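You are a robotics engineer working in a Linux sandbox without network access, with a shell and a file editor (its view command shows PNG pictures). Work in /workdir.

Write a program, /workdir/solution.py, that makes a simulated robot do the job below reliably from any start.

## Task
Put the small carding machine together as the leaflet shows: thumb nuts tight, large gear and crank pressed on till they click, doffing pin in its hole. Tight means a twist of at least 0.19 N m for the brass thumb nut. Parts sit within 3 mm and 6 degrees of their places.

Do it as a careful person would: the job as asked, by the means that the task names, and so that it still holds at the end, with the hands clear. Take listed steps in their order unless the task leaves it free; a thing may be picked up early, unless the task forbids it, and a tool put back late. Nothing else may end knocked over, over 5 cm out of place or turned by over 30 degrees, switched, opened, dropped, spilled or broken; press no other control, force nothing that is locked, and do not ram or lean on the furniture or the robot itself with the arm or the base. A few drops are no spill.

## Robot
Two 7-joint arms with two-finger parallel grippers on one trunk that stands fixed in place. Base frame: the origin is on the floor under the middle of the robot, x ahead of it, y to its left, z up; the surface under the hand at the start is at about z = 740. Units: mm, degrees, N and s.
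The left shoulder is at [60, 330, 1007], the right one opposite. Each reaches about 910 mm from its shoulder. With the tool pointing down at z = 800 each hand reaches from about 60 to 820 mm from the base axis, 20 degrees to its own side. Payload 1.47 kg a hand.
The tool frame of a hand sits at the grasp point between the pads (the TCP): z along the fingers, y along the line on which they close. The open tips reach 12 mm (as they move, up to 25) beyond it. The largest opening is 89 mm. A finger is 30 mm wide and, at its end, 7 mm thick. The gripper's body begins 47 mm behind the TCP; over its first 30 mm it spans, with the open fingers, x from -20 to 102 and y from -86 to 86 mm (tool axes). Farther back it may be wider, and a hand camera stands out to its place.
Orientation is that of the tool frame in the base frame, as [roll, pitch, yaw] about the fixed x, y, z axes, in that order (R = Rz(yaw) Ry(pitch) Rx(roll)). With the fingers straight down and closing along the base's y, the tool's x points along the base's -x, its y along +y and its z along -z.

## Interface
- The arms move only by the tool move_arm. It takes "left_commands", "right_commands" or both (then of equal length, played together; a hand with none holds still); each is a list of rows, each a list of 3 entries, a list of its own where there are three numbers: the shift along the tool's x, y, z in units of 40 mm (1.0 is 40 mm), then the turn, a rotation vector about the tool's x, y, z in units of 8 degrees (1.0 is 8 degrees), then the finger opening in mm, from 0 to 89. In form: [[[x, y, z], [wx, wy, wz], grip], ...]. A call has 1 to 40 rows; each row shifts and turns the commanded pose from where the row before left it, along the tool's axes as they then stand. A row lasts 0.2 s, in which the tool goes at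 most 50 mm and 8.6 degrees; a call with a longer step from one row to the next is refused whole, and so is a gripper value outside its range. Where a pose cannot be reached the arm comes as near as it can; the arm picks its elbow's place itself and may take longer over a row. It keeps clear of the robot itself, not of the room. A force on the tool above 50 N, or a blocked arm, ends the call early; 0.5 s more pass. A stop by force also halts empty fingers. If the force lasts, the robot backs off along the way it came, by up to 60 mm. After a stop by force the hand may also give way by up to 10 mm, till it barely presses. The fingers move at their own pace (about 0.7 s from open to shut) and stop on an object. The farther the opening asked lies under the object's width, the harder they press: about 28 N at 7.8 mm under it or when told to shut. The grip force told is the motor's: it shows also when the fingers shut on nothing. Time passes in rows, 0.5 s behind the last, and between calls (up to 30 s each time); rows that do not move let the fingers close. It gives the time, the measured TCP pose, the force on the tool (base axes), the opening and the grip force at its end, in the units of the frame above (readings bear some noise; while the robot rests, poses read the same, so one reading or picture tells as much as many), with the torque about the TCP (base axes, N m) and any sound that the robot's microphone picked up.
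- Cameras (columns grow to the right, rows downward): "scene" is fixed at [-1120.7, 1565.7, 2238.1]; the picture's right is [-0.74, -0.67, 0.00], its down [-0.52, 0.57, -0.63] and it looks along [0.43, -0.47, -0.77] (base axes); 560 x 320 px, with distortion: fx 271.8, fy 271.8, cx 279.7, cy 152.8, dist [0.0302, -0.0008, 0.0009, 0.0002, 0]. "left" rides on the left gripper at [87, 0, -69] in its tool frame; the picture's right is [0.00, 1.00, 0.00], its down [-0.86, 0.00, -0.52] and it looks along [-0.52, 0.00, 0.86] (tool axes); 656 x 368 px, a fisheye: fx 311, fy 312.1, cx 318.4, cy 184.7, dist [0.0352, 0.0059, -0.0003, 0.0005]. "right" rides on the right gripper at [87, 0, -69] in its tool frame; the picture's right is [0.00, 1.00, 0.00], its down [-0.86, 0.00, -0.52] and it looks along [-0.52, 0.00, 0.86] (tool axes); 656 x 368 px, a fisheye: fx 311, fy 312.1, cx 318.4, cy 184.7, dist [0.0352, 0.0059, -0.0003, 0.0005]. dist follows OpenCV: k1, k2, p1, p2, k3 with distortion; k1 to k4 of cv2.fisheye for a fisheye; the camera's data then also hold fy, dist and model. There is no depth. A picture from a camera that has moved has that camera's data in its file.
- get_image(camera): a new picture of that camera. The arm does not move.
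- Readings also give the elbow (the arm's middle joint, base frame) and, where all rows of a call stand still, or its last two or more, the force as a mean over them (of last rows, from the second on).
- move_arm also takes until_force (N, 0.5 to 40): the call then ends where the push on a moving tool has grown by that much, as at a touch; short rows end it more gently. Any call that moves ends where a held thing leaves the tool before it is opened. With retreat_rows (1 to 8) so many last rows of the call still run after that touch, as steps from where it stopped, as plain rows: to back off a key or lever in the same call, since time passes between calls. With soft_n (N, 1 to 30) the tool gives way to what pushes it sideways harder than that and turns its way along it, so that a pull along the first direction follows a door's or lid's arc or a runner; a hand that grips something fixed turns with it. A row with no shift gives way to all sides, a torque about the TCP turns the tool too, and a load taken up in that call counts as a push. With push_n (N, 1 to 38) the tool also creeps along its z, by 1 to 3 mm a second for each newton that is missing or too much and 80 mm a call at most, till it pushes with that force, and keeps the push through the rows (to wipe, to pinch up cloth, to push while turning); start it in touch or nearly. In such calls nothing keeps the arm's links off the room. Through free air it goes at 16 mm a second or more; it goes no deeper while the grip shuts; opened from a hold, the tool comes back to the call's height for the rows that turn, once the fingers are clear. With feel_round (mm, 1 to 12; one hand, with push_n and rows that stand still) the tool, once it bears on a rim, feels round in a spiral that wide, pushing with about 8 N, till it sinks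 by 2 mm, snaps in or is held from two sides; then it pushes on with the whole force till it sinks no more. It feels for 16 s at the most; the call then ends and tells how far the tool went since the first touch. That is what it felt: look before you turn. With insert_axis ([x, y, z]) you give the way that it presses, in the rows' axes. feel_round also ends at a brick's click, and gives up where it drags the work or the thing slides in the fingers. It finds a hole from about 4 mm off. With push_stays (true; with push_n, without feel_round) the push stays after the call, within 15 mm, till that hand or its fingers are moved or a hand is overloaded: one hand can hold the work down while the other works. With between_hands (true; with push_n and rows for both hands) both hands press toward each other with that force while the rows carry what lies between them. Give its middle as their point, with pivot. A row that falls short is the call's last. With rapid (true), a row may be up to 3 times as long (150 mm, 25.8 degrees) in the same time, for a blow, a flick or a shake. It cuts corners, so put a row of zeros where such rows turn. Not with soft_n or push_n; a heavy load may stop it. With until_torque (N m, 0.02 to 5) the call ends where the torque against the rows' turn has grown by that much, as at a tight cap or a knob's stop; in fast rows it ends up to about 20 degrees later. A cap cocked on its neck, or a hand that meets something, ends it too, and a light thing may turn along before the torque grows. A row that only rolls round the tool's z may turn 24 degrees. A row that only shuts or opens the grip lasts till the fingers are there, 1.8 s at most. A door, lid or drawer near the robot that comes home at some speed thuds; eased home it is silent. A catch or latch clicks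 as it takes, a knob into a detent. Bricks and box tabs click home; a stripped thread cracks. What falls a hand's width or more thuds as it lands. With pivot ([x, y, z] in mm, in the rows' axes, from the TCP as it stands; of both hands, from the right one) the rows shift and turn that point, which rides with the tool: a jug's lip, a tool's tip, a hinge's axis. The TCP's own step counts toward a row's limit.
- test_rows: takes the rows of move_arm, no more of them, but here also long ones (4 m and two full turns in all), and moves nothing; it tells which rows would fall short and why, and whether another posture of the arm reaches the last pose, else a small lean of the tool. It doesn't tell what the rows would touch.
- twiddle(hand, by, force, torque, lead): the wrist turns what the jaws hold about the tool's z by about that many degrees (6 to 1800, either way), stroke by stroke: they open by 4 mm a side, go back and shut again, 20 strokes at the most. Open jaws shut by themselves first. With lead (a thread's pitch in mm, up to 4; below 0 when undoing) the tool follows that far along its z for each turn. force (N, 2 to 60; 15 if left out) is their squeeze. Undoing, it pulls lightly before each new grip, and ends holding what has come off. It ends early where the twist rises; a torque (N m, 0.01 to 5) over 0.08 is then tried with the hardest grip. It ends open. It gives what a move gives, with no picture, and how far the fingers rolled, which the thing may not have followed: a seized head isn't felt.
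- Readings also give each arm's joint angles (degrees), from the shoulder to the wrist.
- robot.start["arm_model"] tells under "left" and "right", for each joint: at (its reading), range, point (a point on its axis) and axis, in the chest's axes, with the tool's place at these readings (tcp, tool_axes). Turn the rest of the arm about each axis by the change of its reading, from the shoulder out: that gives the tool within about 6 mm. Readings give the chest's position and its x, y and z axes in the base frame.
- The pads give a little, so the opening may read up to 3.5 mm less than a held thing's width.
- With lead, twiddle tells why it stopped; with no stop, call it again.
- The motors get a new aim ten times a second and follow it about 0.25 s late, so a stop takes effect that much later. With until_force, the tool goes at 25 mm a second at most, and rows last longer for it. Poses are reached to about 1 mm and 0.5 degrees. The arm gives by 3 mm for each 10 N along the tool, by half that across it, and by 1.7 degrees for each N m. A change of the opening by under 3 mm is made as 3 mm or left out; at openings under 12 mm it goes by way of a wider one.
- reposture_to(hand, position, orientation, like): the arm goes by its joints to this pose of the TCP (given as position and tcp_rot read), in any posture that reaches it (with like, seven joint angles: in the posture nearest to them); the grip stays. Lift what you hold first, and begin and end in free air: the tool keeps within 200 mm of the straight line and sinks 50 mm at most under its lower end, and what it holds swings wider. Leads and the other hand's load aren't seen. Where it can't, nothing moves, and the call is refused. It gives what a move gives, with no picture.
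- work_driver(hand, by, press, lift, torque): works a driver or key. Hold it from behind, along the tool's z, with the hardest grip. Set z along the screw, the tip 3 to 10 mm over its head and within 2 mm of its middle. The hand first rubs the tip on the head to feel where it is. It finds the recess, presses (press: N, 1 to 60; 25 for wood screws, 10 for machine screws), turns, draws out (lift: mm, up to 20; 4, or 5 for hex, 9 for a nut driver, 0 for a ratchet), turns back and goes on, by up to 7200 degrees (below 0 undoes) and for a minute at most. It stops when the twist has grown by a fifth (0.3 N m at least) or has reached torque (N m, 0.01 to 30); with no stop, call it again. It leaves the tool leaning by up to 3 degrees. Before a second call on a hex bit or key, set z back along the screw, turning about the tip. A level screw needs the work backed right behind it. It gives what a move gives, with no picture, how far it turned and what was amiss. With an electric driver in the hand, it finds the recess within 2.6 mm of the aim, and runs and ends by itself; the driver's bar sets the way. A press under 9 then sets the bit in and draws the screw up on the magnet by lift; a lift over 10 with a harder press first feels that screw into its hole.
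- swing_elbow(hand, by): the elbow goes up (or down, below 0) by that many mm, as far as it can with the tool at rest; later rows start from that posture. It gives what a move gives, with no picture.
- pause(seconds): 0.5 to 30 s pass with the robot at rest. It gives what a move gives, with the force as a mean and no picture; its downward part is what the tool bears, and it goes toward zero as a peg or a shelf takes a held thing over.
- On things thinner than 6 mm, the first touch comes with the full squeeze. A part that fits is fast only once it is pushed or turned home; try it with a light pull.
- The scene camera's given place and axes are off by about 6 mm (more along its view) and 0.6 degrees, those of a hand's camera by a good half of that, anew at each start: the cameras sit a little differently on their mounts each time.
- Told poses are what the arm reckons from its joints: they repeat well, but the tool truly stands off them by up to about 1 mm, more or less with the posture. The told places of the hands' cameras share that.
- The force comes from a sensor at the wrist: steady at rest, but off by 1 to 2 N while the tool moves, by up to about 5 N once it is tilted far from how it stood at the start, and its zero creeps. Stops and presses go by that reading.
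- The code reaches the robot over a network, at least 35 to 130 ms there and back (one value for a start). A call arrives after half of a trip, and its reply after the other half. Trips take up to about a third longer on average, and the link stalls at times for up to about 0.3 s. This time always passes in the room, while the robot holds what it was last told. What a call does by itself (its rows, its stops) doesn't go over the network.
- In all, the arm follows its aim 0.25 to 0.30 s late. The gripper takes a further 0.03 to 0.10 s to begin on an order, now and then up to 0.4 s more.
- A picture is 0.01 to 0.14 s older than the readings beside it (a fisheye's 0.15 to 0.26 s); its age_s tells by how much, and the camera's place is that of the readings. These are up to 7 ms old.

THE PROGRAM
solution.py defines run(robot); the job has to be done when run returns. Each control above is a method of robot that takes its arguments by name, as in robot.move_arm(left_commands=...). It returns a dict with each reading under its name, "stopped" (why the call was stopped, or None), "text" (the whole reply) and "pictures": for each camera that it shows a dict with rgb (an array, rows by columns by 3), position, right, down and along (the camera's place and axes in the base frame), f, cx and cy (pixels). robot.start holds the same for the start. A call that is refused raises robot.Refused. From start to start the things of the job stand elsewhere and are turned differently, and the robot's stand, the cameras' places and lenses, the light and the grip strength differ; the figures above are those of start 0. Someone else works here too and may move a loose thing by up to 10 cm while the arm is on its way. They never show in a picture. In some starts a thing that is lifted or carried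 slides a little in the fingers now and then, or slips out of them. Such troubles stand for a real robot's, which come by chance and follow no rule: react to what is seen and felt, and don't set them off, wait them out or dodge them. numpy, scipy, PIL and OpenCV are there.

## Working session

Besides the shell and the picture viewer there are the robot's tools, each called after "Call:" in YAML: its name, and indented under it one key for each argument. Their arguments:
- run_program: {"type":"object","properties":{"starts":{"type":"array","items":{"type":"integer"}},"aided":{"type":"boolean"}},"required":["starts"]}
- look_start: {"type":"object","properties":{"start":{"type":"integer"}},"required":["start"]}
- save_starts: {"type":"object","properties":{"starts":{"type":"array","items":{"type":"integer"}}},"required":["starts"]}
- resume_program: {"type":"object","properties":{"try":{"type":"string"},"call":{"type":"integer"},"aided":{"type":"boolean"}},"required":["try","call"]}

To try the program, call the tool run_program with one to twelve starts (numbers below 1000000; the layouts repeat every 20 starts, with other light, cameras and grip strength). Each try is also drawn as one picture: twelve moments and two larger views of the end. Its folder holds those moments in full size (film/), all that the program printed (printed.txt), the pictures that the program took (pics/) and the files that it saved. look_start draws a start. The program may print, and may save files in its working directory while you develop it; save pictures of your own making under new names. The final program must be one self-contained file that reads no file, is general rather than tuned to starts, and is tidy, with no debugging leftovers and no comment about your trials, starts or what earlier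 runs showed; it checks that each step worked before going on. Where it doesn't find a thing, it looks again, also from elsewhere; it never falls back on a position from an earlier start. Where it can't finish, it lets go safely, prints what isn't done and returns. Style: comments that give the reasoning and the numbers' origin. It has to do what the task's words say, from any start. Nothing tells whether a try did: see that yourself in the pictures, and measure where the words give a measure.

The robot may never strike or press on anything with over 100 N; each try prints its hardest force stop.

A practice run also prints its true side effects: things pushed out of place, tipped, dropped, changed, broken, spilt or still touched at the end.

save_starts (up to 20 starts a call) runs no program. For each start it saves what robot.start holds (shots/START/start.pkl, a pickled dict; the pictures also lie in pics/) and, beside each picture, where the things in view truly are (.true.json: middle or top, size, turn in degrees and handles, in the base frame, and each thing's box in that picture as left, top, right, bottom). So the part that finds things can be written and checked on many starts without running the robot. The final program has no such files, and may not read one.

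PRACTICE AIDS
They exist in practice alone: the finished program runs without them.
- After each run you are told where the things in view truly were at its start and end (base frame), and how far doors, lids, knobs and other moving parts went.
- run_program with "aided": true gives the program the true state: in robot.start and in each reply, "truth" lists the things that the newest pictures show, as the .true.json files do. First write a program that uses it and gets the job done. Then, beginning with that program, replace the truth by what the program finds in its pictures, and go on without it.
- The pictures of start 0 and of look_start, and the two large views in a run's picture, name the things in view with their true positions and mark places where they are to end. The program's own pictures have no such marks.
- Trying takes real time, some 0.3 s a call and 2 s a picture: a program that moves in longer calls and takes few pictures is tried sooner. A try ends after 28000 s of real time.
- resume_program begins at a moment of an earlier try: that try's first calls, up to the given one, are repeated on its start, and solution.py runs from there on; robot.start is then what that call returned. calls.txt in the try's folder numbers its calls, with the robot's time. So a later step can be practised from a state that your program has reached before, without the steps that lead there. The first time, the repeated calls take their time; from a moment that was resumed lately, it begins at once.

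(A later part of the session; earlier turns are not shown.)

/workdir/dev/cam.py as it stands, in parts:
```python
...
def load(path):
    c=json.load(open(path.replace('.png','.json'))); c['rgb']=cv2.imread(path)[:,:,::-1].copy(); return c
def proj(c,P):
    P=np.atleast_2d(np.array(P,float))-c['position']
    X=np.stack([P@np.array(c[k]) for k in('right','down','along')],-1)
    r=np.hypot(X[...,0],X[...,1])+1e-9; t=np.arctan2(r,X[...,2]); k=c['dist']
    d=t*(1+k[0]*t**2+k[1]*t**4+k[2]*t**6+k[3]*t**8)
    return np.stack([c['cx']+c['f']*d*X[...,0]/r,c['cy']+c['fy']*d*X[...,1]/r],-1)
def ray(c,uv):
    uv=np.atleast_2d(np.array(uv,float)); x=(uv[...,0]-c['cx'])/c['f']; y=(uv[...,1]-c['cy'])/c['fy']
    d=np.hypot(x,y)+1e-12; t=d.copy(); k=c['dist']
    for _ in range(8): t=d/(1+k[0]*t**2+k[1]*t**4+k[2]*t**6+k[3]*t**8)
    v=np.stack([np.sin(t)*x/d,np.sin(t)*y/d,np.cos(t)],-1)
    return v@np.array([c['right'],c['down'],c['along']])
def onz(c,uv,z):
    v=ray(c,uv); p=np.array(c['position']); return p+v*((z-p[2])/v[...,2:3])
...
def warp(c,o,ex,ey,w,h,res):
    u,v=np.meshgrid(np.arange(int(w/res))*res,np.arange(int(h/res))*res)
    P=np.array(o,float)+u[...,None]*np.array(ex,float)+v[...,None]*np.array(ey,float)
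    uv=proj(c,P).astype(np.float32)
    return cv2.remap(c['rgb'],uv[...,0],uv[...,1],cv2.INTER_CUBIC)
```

View /workdir/tmp/m1.png

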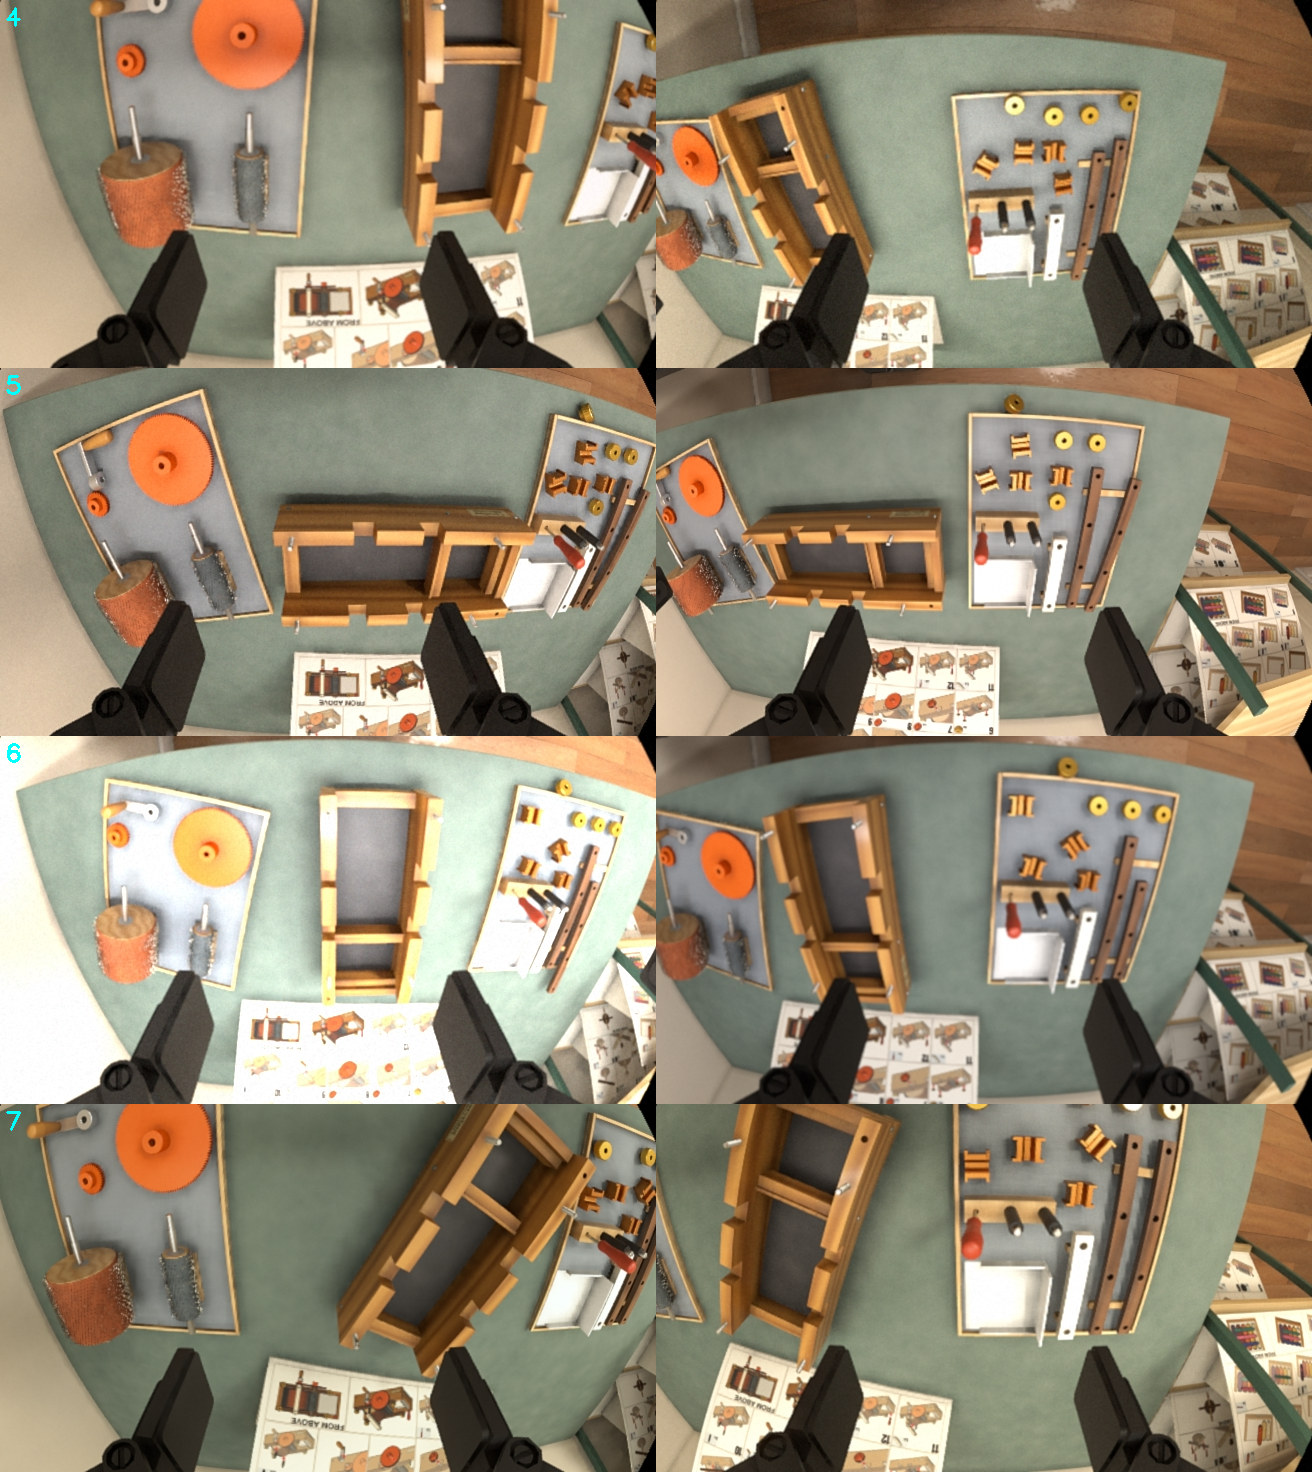

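View /workdir/tmp/m2.png

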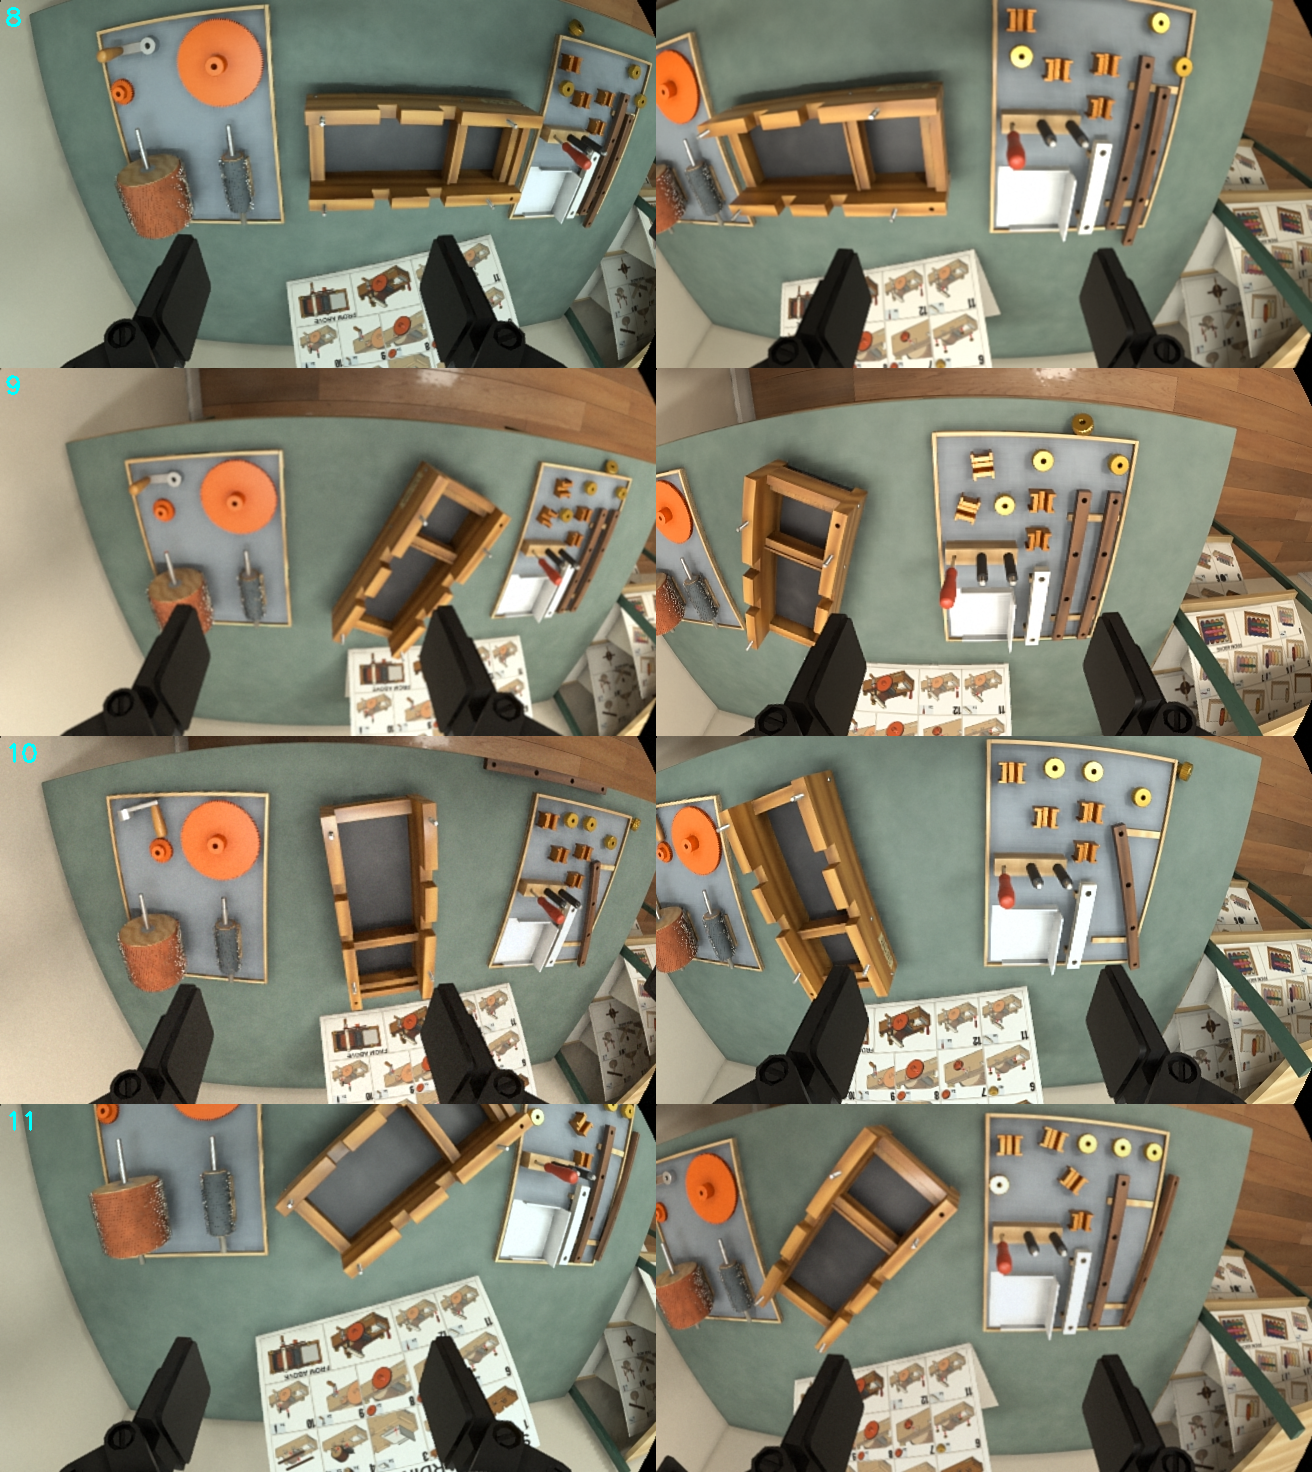

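View /workdir/tmp/m3.png

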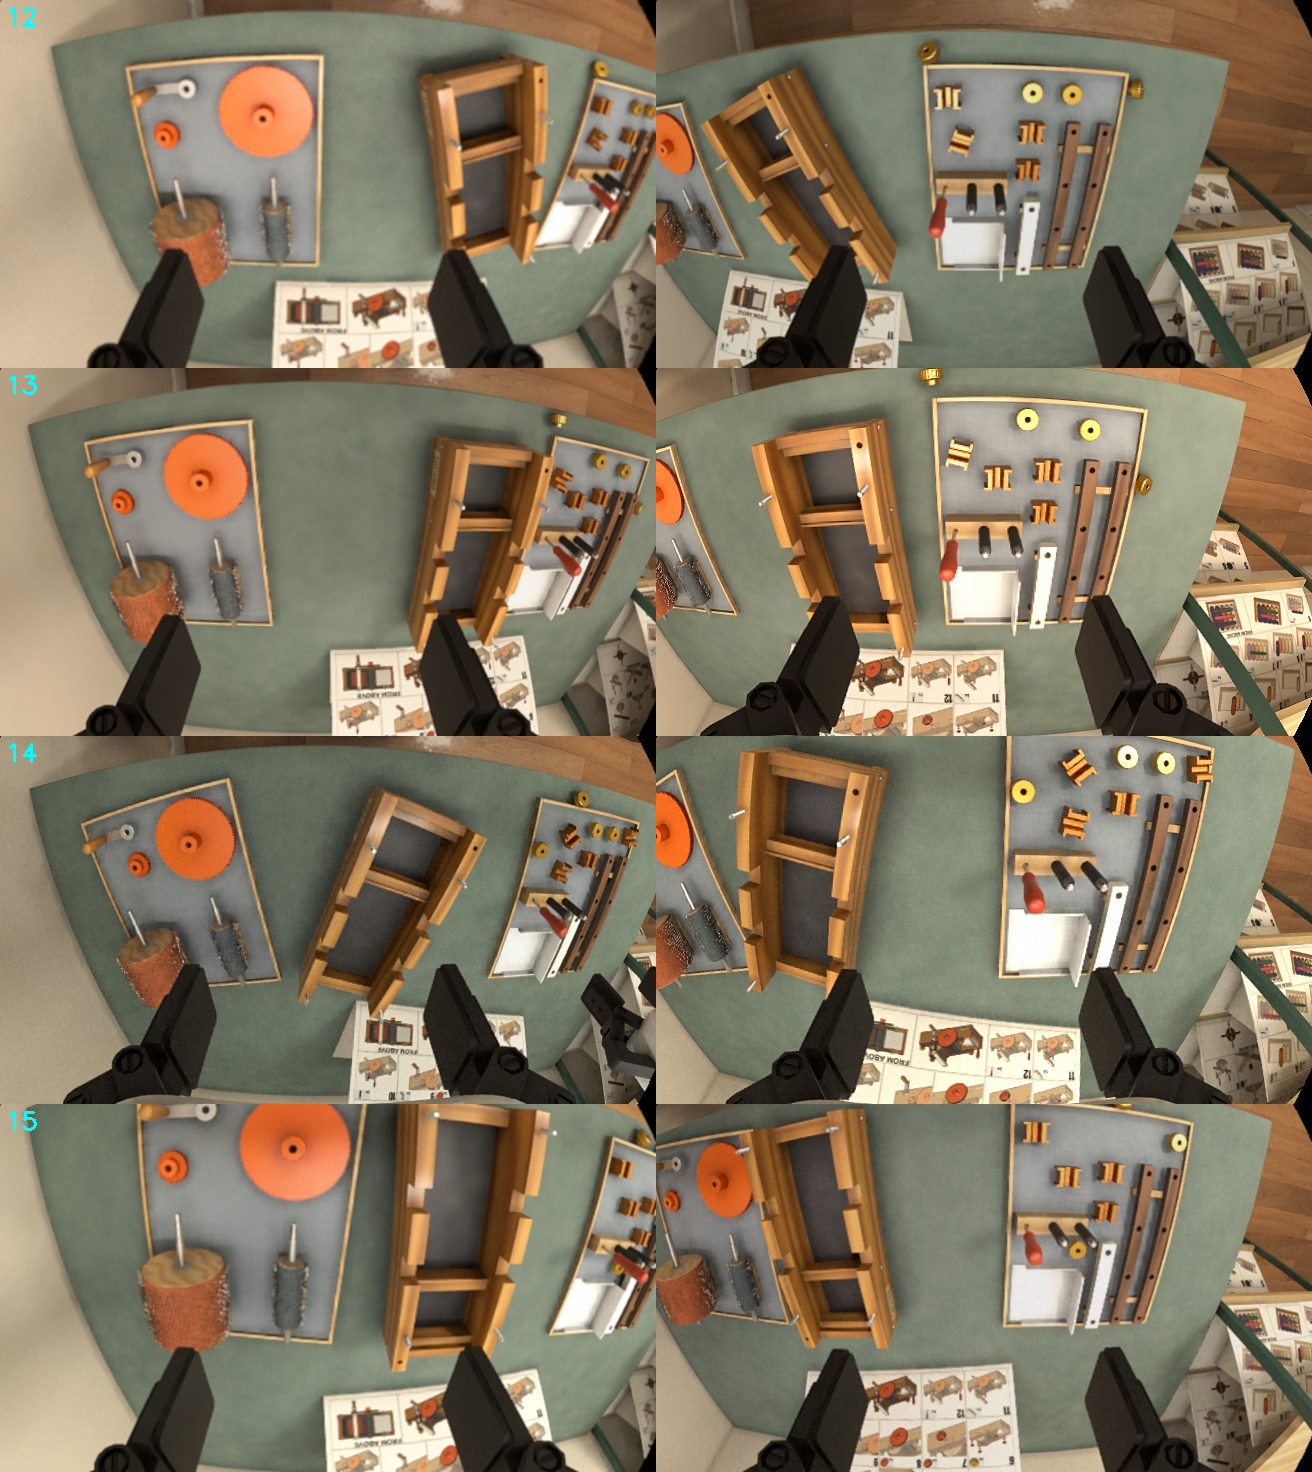

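View /workdir/tmp/m4.png

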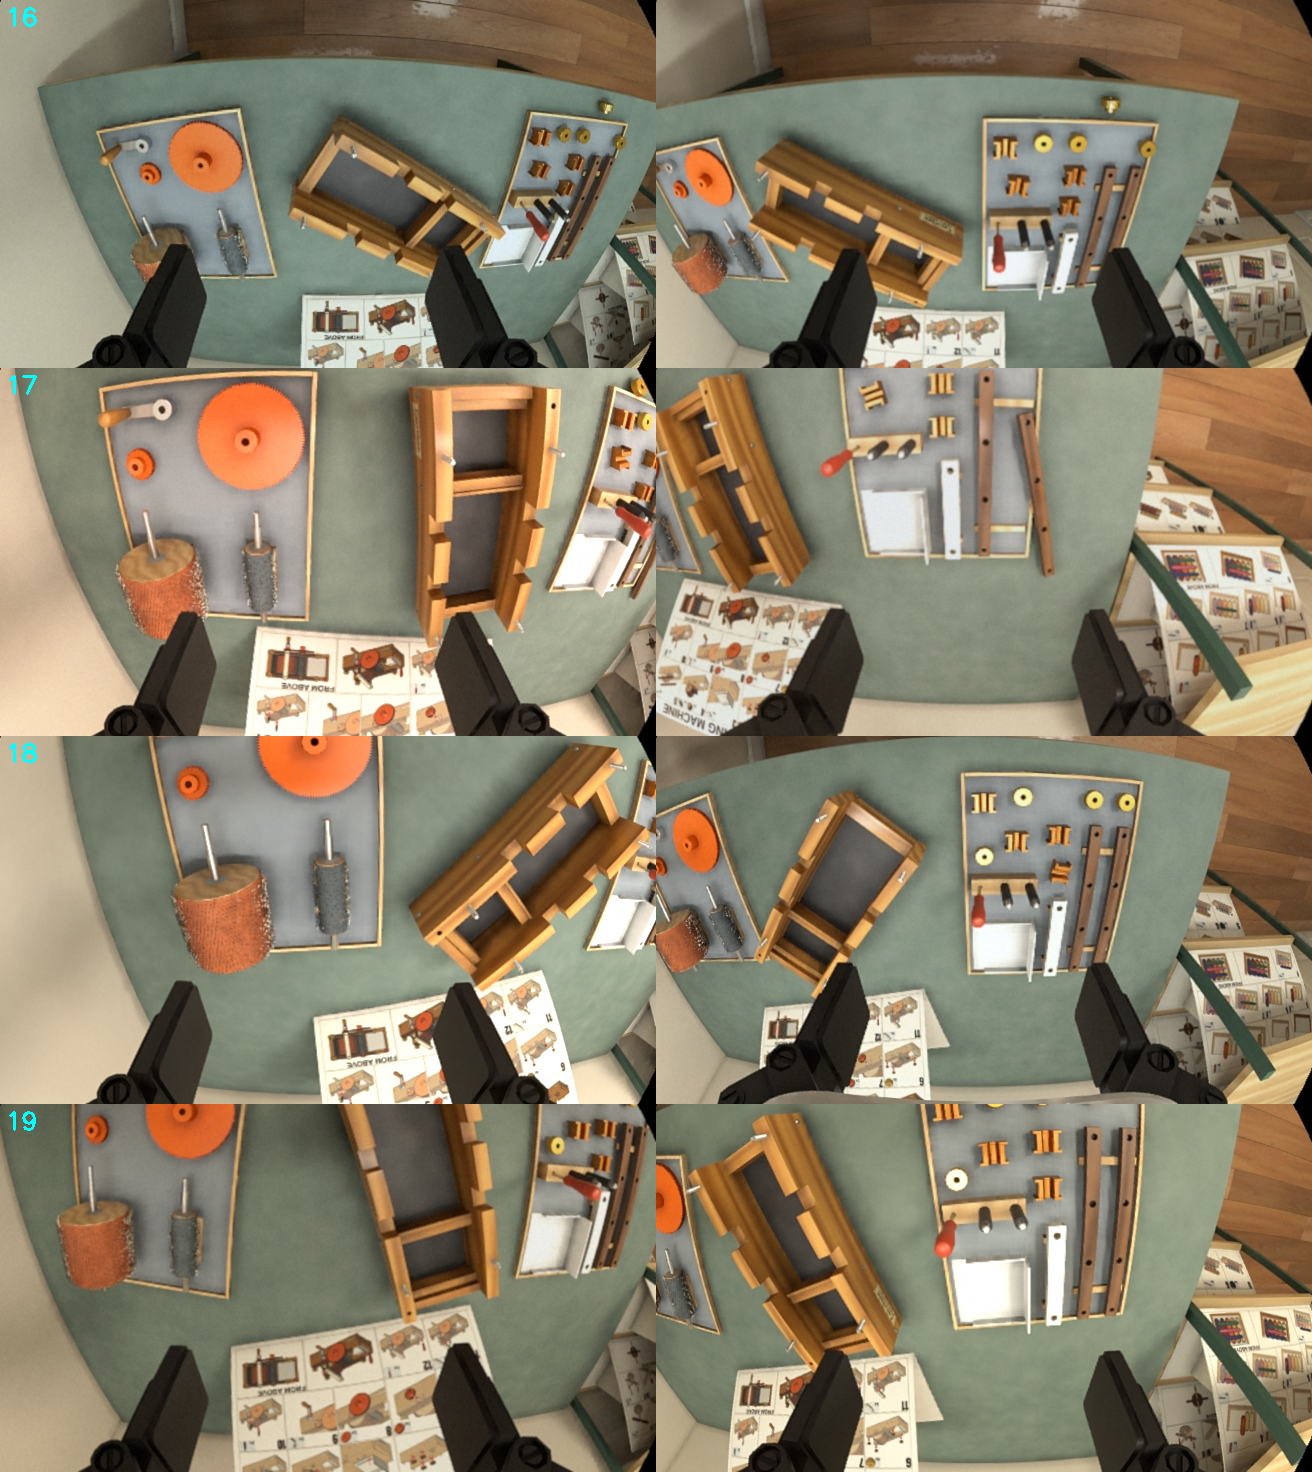

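```bash
cd /workdir
cat > dev/base.py <<'E'
import numpy as np, cv2, json, pickle
from scipy.spatial.transform import Rotation as Rot
def rpy(a): return Rot.from_euler('xyz',a,degrees=True).as_matrix()
def Rz(a): return rpy([0,0,a])
def Ry(a): return rpy([0,a,0])
def Rx(a): return rpy([a,0,0])
DOWN=rpy([180,0,180])
CAM=np.array([87,0,-69.]); AL=np.array([-.517,0,.856])
LOG=open('log.txt','w')
def log(*a): print(*a,file=LOG,flush=True)
class Bot:
    def __init__(s,robot):
        s.r=robot; s.last=robot.start; s.grip={'left':89,'right':89}; s.pics=[]
        s.cmd={h:s.pose(h) for h in s.grip}; s.yaw={'left':0,'right':0}
    def pose(s,h): return np.array(s.last[h+'_position'],float), rpy(s.last[h+'_tcp_rot'])
    def rows(s,h,poses,grip=None,step=45,turn=8):
        p0,R0=s.cmd[h]; out=[]
        g=s.grip[h] if grip is None else grip; s.grip[h]=g
        for p,R in poses:
            p=np.array(p,float)
            rv=Rot.from_matrix(R0.T@R).as_rotvec(degrees=True)
            n=int(max(1,np.ceil(np.linalg.norm(p-p0)/step),np.ceil(np.linalg.norm(rv)/turn)))
            for i in range(n):
                Ri=R0@Rot.from_rotvec(rv*i/n,degrees=True).as_matrix()
                out.append([(Ri.T@(p-p0)/n/40).tolist(),(rv/n/8).tolist(),g])
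            p0,R0=p,R
        s.cmd[h]=(p0,R0)
        return out+[[[0,0,0],[0,0,0],g]]*2
    def go(s,h,p,R,grip=None,via=(),**k):
        rows=s.rows(h,list(via)+[(p,R)],grip)
        for i in range(0,len(rows),40):
            s.last=s.r.move_arm(**{h+'_commands':rows[i:i+40]},**k)
        q,Q=s.pose(h)
        log(h,'go',np.round(p,1),'err',np.round(q-p,1),np.round(Rot.from_matrix(Q@R.T).as_rotvec(degrees=True),1),s.last['stopped'],s.last[h+'_joint angles'])
        if np.linalg.norm(q-p)>4 or Rot.from_matrix(Q@R.T).magnitude()>0.05: log(s.last['text']); s.cmd[h]=(q,Q)
    def goyaw(s,h,p,yaw,pitch=0,**k):
        p0,R0=s.cmd[h]; y0=s.yaw[h]; n=int(abs(yaw-y0)//60)+1; p=np.array(p,float)
        via=[(p0+(p-p0)*i/n,Rz(y0+(yaw-y0)*i/n)@Ry(-pitch*i/n)@DOWN) for i in range(1,n)]
        s.yaw[h]=yaw; s.go(h,p,Rz(yaw)@Ry(-pitch)@DOWN,via=via,**k)
    def pic(s,h,tag=''):
        c=dict(s.r.get_image(camera=h)['pictures'][h]); c['tcp']=s.pose(h); c['hand']=h; c['tag']=tag; c['width']=s.last[h+'_width']; c['q']=s.last[h+'_joint angles']
        s.pics.append(c); return c
    def save(s): pickle.dump(s.pics,open('pics.pkl','wb'))
E
cat > dev/e1.py <<'E'
def run(robot):
    b=Bot(robot)
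    def look(h,P,dist,yaw,pitch,tag):
        R=Rz(yaw)@Ry(-pitch)@DOWN
        p=np.array(P)-R@(CAM+AL*dist)
        assert p[2]>875,(p,tag)
        b.goyaw(h,p,yaw,pitch); b.pic(h,tag)
    b.goyaw('right',[380,-400,1050],-30)
    for yaw in (40,130,220,300):
        look('left',[440,300,760],300,yaw,0,'tray')
    for P,d,yaw,pitch in (([370,300,765],240,270,-30),([470,250,800],200,270,0),([470,250,800],270,180,20),([590,270,770],230,180,-30),([590,290,770],290,110,20),([510,400,765],240,90,-30),([380,280,765],300,60,20)):
        look('left',P,d,yaw,pitch,'parts')
    F=np.array([495,-57,810]); e=Rz(-19)[:,0]
    b.goyaw('left',[450,100,1000],70)
    for P,d,yaw,pitch in ((F,300,71,-30),(F-90*e,200,71,-30),(F,200,71,-30),(F+90*e,200,71,-30),(F,280,71,0),(F,280,161,-10),(F-60*e,200,161,-20),(F,280,251,0),(F,280,251,20),(F,260,341-20,10)):
        look('left',P,d,yaw,pitch,'frame')
    b.goyaw('left',[400,400,1050],180)
    for yaw in (-20,-110,-200,-290):
        look('right',[480,-360,770],300,yaw,0,'tray')
    for P,d,yaw,pitch in (([400,-380,765],240,-261,-30),([570,-411,800],230,-261,-30),([560,-286,770],230,-261,-30),([370,-440,770],290,-171,20),([560,-350,790],280,-81,20),([380,-380,770],290,-81,20),([560,-350,790],280,-10,20)):
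        look('right',P,d,yaw,pitch,'parts')
    b.goyaw('right',[450,-200,1000],-20)
    look('right',F,280,-19,0,'frame')
    for g in (60,30,0):
        b.go('right',*b.cmd['right'],grip=g); b.last=robot.pause(seconds=1); b.pic('right','grip'); log(b.last['text'])
    b.save()
E
cat dev/base.py dev/e1.py > solution.py
```

```text
(no output)
```

Call:
run_program:
  starts: [14]

```text
start 14: the program ran to its end; ended at 108 s after 79 calls; force stops 0; side effects: none; picture: runs/005_start14/film.png
truly, at the start (base frame, mm): carder frame middle [495.0, -57.0, 792.0], turned -19.0 degrees; bronze bearing block middle [342.0, 422.0, 757.0], turned 12.0 degrees; bronze bearing block middle [424.0, 263.0, 757.0], turned -9.0 degrees; bronze bearing block middle [397.0, 320.0, 757.0], turned -90.0 degrees; bronze bearing block middle [362.0, 261.0, 757.0], turned -139.0 degrees; white feed pan middle [591.0, 244.0, 767.0], turned -90.0 degrees; small toothed roller middle [558.0, -286.0, 767.0], turned -81.0 degrees; large toothed drum middle [570.0, -411.0, 800.0], turned -81.0 degrees; dark cap rail middle [512.0, 419.0, 759.0], turned 0.0 degrees; black brush post middle [472.0, 280.0, 795.0], turned -90.0 degrees; dark cap rail middle [512.0, 375.0, 759.0], turned 0.0 degrees; black brush post middle [472.0, 244.0, 795.0], turned -90.0 degrees; small orange gear middle [425.0, -420.0, 755.0], turned -37.0 degrees; small packing brush middle [569.0, 329.0, 760.0], turned -90.0 degrees; red doffing pin middle [474.0, 206.0, 805.0], turned -90.0 degrees; brass thumb nut middle [301.0, 270.0, 751.0], turned -64.0 degrees
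truly, at the end (base frame, mm): carder frame middle [495.0, -57.0, 792.0], turned -19.0 degrees; bronze bearing block middle [342.0, 422.0, 757.0], turned 12.0 degrees; bronze bearing block middle [424.0, 263.0, 757.0], turned -9.0 degrees; bronze bearing block middle [397.0, 320.0, 757.0], turned -90.0 degrees; bronze bearing block middle [362.0, 261.0, 757.0], turned -139.0 degrees; white feed pan middle [591.0, 244.0, 767.0], turned -90.0 degrees; small toothed roller middle [558.0, -286.0, 767.0], turned -81.0 degrees; large toothed drum middle [570.0, -411.0, 800.0], turned -81.0 degrees; dark cap rail middle [512.0, 419.0, 759.0], turned 0.0 degrees; black brush post middle [472.0, 280.0, 795.0], turned -90.0 degrees; dark cap rail middle [512.0, 375.0, 759.0], turned 0.0 degrees; black brush post middle [472.0, 244.0, 795.0], turned -90.0 degrees; small orange gear middle [425.0, -420.0, 755.0], turned -37.0 degrees; small packing brush middle [569.0, 329.0, 760.0], turned -90.0 degrees; red doffing pin middle [474.0, 206.0, 805.0], turned -90.0 degrees; brass thumb nut middle [301.0, 270.0, 751.0], turned -64.0 degrees
```

```bash
cd /workdir; ls runs/005_start14; grep -E "^(left|right) go|fall|short|reach" runs/005_start14/log.txt | cut -c1-200 | sed 's/  */ /g'; tail -20 runs/005_start14/log.txt | grep -E "right_(width|grip)"
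```

```text
calls.txt
film
film.png
log.txt
pics
pics.pkl
printed.txt
solution.py
right go [ 380. -400. 1050.] err [-0.1 -0.5 -0.4] [ 0. -0.1 0.1] None [38.5, -39.9, -36.9, 129.8, -22.7, 84.3, -139.1]
left go [387.8 256.2 947.8] err [-0.1 0.1 0.2] [ 0.1 -0. 0. ] None [28.1, -25.8, -14.0, 144.3, -7.1, 61.1, -121.1]
left go [483.8 247.8 947.8] err [ 0.3 -0.5 0.1] [-0.2 0.1 -0. ] None [17.3, -5.9, -6.2, 126.6, -0.5, 59.2, -38.6]
left go [492.2 343.8 947.8] err [ 0.2 -0.2 0.2] [ 0.2 -0.2 0. ] None [6.5, -6.0, -8.0, 126.8, -1.2, 58.9, 39.1]
left go [406. 359. 947.8] err [ 0.2 0.3 -0.2] [0.1 0.1 0.1] None [-4.4, -22.5, -0.4, 142.4, -0.3, 60.2, 115.5]
left go [370. 263.9 901.7] err [0.3 0.3 0.3] [-0.1 -0. 0.1] None [6.4, -14.9, 21.9, 144.4, -23.0, 65.8, 129.7]
left go [470. 266.4 902.2] err [ 0.6 0.8 -0.2] [-0.1 0. 0. ] None [2.3, -5.6, 6.3, 134.5, 0.9, 51.0, 98.0]
left go [574.9 250. 934.4] err [0.1 0.5 0. ] [-0.2 0.2 0.3] None [0.9, 28.8, 8.7, 82.0, -0.7, 89.4, 9.6]
left go [553.7 270. 896.7] err [ 0.1 0. -0.1] [ 0.1 -0.1 0.2] None [-2.1, -1.9, 7.4, 144.7, -20.0, 7.6, 24.7]
left go [631.2 176.8 916.9] err [0.6 0.3 0.4] [-0.2 0.1 0.4] None [12.1, 38.7, 13.7, 70.6, -22.6, 86.5, -41.5]
left go [510. 436.1 901.7] err [ 0.2 0.3 -0.2] [ 0. -0.1 0.1] None [-36.2, 12.4, 11.3, 114.8, 26.5, 68.7, -128.0]
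left go [315.9 169. 918.2] err [0.2 0.4 0.2] [-0.1 -0. -0. ] None [-8.7, -42.3, 50.6, 151.7, 13.3, 60.0, -93.8]
left go [ 450. 100. 1000.] err [1.1 1.2 0.2] [-0.2 0.2 -0.1] None [-27.3, -7.5, 55.0, 116.0, 6.8, 68.5, -85.2]
left go [ 506.4 -24. 1006.7] err [0.8 0.7 0.4] [-0.2 0.1 0. ] None [-22.5, 23.1, 59.4, 99.6, 10.8, 60.7, -80.4]
left go [421.9 7.2 906.7] err [0.4 0.5 0.2] [-0.1 -0. 0.1] None [-36.3, 9.9, 69.3, 128.1, 29.0, 44.8, -97.0]
left go [507. -22.1 906.7] err [0.8 0.4 0.8] [-0.1 0. 0. ] None [-18.2, 29.3, 53.7, 108.2, 8.6, 47.4, -84.1]
left go [592.1 -51.4 906.7] err [0.7 0.5 0.5] [-0.1 0. 0. ] None [-4.6, 44.9, 44.9, 81.8, -0.3, 57.2, -79.8]
left go [ 476.2 -111.6 980.7] err [0.6 0.7 1. ] [-0.1 -0.2 0.1] None [20.2, 31.3, 37.0, 78.1, -18.8, 76.5, -51.5]
left go [520.8 -65.9 988.1] err [0.2 0.8 0.8] [ 0.1 -0. 0. ] None [24.0, 20.1, 21.5, 91.3, -13.1, 61.3, 30.2]
left go [419.8 -31.1 911.6] err [0.2 0.4 0.1] [-0.1 0.1 0.3] None [24.9, 1.5, 22.4, 131.0, -19.1, 31.3, 43.5]
left go [513.8 -2.4 980.7] err [0.9 0.2 1.1] [-0.2 0.1 0.1] None [25.9, 17.9, 12.0, 92.1, -3.6, 70.4, 109.6]
left go [531.7 49.5 950.6] err [0.5 0.9 0.5] [-0.2 -0.2 0.2] None [12.5, 14.5, 12.0, 104.0, 19.5, 61.0, 85.8]
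left go [438. -10.8 953. ] err [0.2 0.4 1. ] [-0.4 0. -0.1] None [122.4, 42.8, -95.9, 117.1, 50.4, 65.6, 148.4]
left go [ 400. 400. 1050.] err [-0.3 1.5 -0.5] [-0.3 -0.1 0.2] None [136.0, 29.1, -154.9, 127.8, 12.5, 79.2, -23.9]
right go [ 416. -336.7 957.8] err [ 0.3 -0.1 0. ] [-0.1 0.1 -0.1] None [47.8, -30.0, -43.3, 138.7, -22.1, 65.9, -141.9]
right go [ 503.3 -296. 957.8] err [0.6 0. 0.1] [-0. -0.1 0.1] None [40.4, -4.9, -35.1, 123.1, -3.3, 61.0, -63.1]
right go [ 544. -383.3 957.8] err [ 0.5 -0.2 -0.3] [ 0.1 0.1 -0.1] None [31.2, 5.1, -38.7, 113.8, 3.8, 62.4, 10.9]
right go [ 456.7 -424. 957.8] err [ 0.1 -0. -0.3] [ 0. -0.2 -0.1] None [27.0, -14.4, -37.9, 130.4, -10.0, 61.2, 105.0]
right go [ 394.4 -344.3 901.7] err [-0.3 -0.3 -0.1] [ 0.1 -0.1 0.2] None [32.5, -20.1, -17.0, 150.0, -41.5, 61.1, 122.0]
right go [ 564.3 -375.1 926.7] err [ 0.3 -0.7 -0. ] [ 0.1 -0.1 0.1] None [27.2, 9.1, -22.1, 117.5, -32.3, 56.4, 105.0]
right go [ 554.3 -250.1 896.7] err [-0.5 -0.4 -0. ] [ 0.1 -0.1 0. ] None [34.9, 15.1, -15.2, 113.3, -29.3, 61.5, 117.3]
right go [ 489. -421.2 916.9] err [-0.1 -0.4 -0.5] [0. 0. 0.] None [7.0, 12.6, -17.2, 108.8, -2.9, 78.0, -18.4]
right go [ 542.4 -238.7 930.6] err [ 0.4 -0.7 0.1] [ 0.3 -0.1 -0. ] None [19.4, 8.3, -0.7, 113.9, -21.9, 62.8, -69.2]
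right go [ 361.2 -261. 916.9] err [ 0.4 -0.7 0.7] [ 0.3 -0.1 -0.1] None [26.3, -24.6, -1.0, 149.7, -21.9, 62.3, -61.9]
right go [ 449.1 -330.4 930.6] err [-0.1 -0.4 0.6] [ 0.2 -0.1 0.2] None [31.8, -29.5, -31.4, 153.4, -32.4, 36.2, -145.2]
right go [ 450. -200. 1000.] err [ 0.4 -0.2 0.4] [ 0.2 0.2 -0. ] None [45.0, -13.5, -24.4, 124.3, -5.8, 68.2, -136.7]
right go [440.4 -38.2 980.7] err [-0.1 -0. 0.9] [ 0.2 0.2 -0.3] None [51.8, 1.4, -14.6, 113.0, 0.7, 65.8, -123.8]
right go [440.4 -38.2 980.7] err [ 0. -0.2 0.9] [0.2 0.2 0.2] None [51.7, 1.4, -14.6, 113.0, 0.7, 65.7, -124.3]
right go [440.4 -38.2 980.7] err [ 0. -0.3 0.9] [0.2 0.2 0.2] None [51.7, 1.4, -14.6, 113.0, 0.7, 65.7, -124.3]
right go [440.4 -38.2 980.7] err [ 0. -0.3 0.9] [0.2 0.2 0.2] None [51.7, 1.4, -14.6, 113.0, 0.7, 65.7, -124.3]
right_width: 0.0
right_grip_force: 22.6
```

```bash
cd /workdir; cat > dev/ba.py <<'E'
import numpy as np, cv2, pickle, itertools
from scipy.optimize import least_squares
from scipy.spatial.transform import Rotation as Rot
from cam import *
def axes(c): return np.array([c['right'],c['down'],c['along']],float)
def corr(c,x):
    d=dict(c); A=axes(c); d['position']=np.array(c['position'])+x[:3]@A
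    B=Rot.from_rotvec(x[3:],degrees=True).as_matrix().T@A
    d['right'],d['down'],d['along']=B; return d
def feats(c,z=750,res=0.7):
    ctr=onz(c,[[c['cx'],c['cy']]],z)[0]; o=ctr-[250,250,0]
    im=warp(c,o,[1,0,0],[0,1,0],500,500,res)
    m=np.zeros(c['rgb'].shape,np.uint8); m[6:-6,6:-6]=255; m[225:,60:240]=0; m[225:,400:600]=0
    mk=warp({**c,'rgb':m},o,[1,0,0],[0,1,0],500,500,res)[...,0]
    k,d=cv2.SIFT_create(contrastThreshold=0.02).detectAndCompute(cv2.cvtColor(im,cv2.COLOR_RGB2GRAY),(mk>250).astype(np.uint8))
    P=np.array([[*(np.array(q.pt)-0.25)*res,0] for q in k])+o
    return P,proj(c,P),d
def calib(C,verbose=True):
    F=[feats(c) for c in C]; M=[]
    for i,j in itertools.combinations(range(len(C)),2):
        for a,b in cv2.BFMatcher().knnMatch(F[i][2],F[j][2],k=2):
            if a.distance<0.7*b.distance and np.linalg.norm(F[i][0][a.queryIdx]-F[j][0][a.trainIdx])<40: M.append((i,j,*F[i][1][a.queryIdx],*F[j][1][a.trainIdx]))
    M=np.array(M); I=M[:,0].astype(int); J=M[:,1].astype(int)
    loc={**C[0],'right':[1,0,0],'down':[0,1,0],'along':[0,0,1]}
    va=ray(loc,M[:,2:4]); vb=ray(loc,M[:,4:6])
    def f(x):
        D=[corr(c,x[:6]) for c in C]; P=np.array([d['position'] for d in D]); A=np.array([axes(d) for d in D])
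        a=np.einsum('ni,nij->nj',va,A[I]); b=np.einsum('ni,nij->nj',vb,A[J]); n=np.cross(a,b)
        return np.einsum('ni,ni->n',P[I]-P[J],n)/np.linalg.norm(n,axis=1)
    x=np.zeros(6)
    for s in (3,1,0.4): x=least_squares(f,x,loss='cauchy',f_scale=s).x
    if verbose: print(len(M),np.round(x,2),'med',np.median(abs(f(x))))
    return x
if __name__=='__main__':
    P=pickle.load(open('runs/005_start14/pics.pkl','rb')); out=[]
    for h in ('left','right'):
        C=[c for c in P if c['hand']==h and c['tag']!='grip']
        calib([c for c in C if c['tag']=='tray']); calib([c for c in C if c['tag']=='parts'])
        x=calib(C); out+=[corr(c,x) for c in P if c['hand']==h]
    pickle.dump(out,open('tmp/s14.pkl','wb'))
E
PYTHONPATH=dev python3 dev/ba.py; python3 - <<'E'
import pickle,cv2,numpy as np
C=pickle.load(open('/workdir/tmp/s14.pkl','rb'))
def m(ids,name):
    ims=[]
    for i in ids:
        im=C[i]['rgb'][:,:,::-1].copy(); cv2.putText(im,str(i),(5,25),0,0.8,(255,255,0),2); ims.append(im)
    cv2.imwrite(name,np.vstack([np.hstack(ims[i:i+2]) for i in range(0,len(ims),2)]))
m(range(3,11),'/workdir/tmp/a.png'); m([11,12,13,14,15,17,19,20],'/workdir/tmp/b.png'); m([25,26,27,28,29,30,31,35],'/workdir/tmp/c.png')
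E
```

```text
Traceback (most recent call last):
  File "/workdir/dev/ba.py", line 1, in <module>
    import numpy as np, cv2, pickle, itertools
ModuleNotFoundError: No module named 'cv2'
Traceback (most recent call last):
  File "<stdin>", line 2, in <module>
FileNotFoundError: [Errno 2] No such file or directory: '/workdir/tmp/s14.pkl'
```

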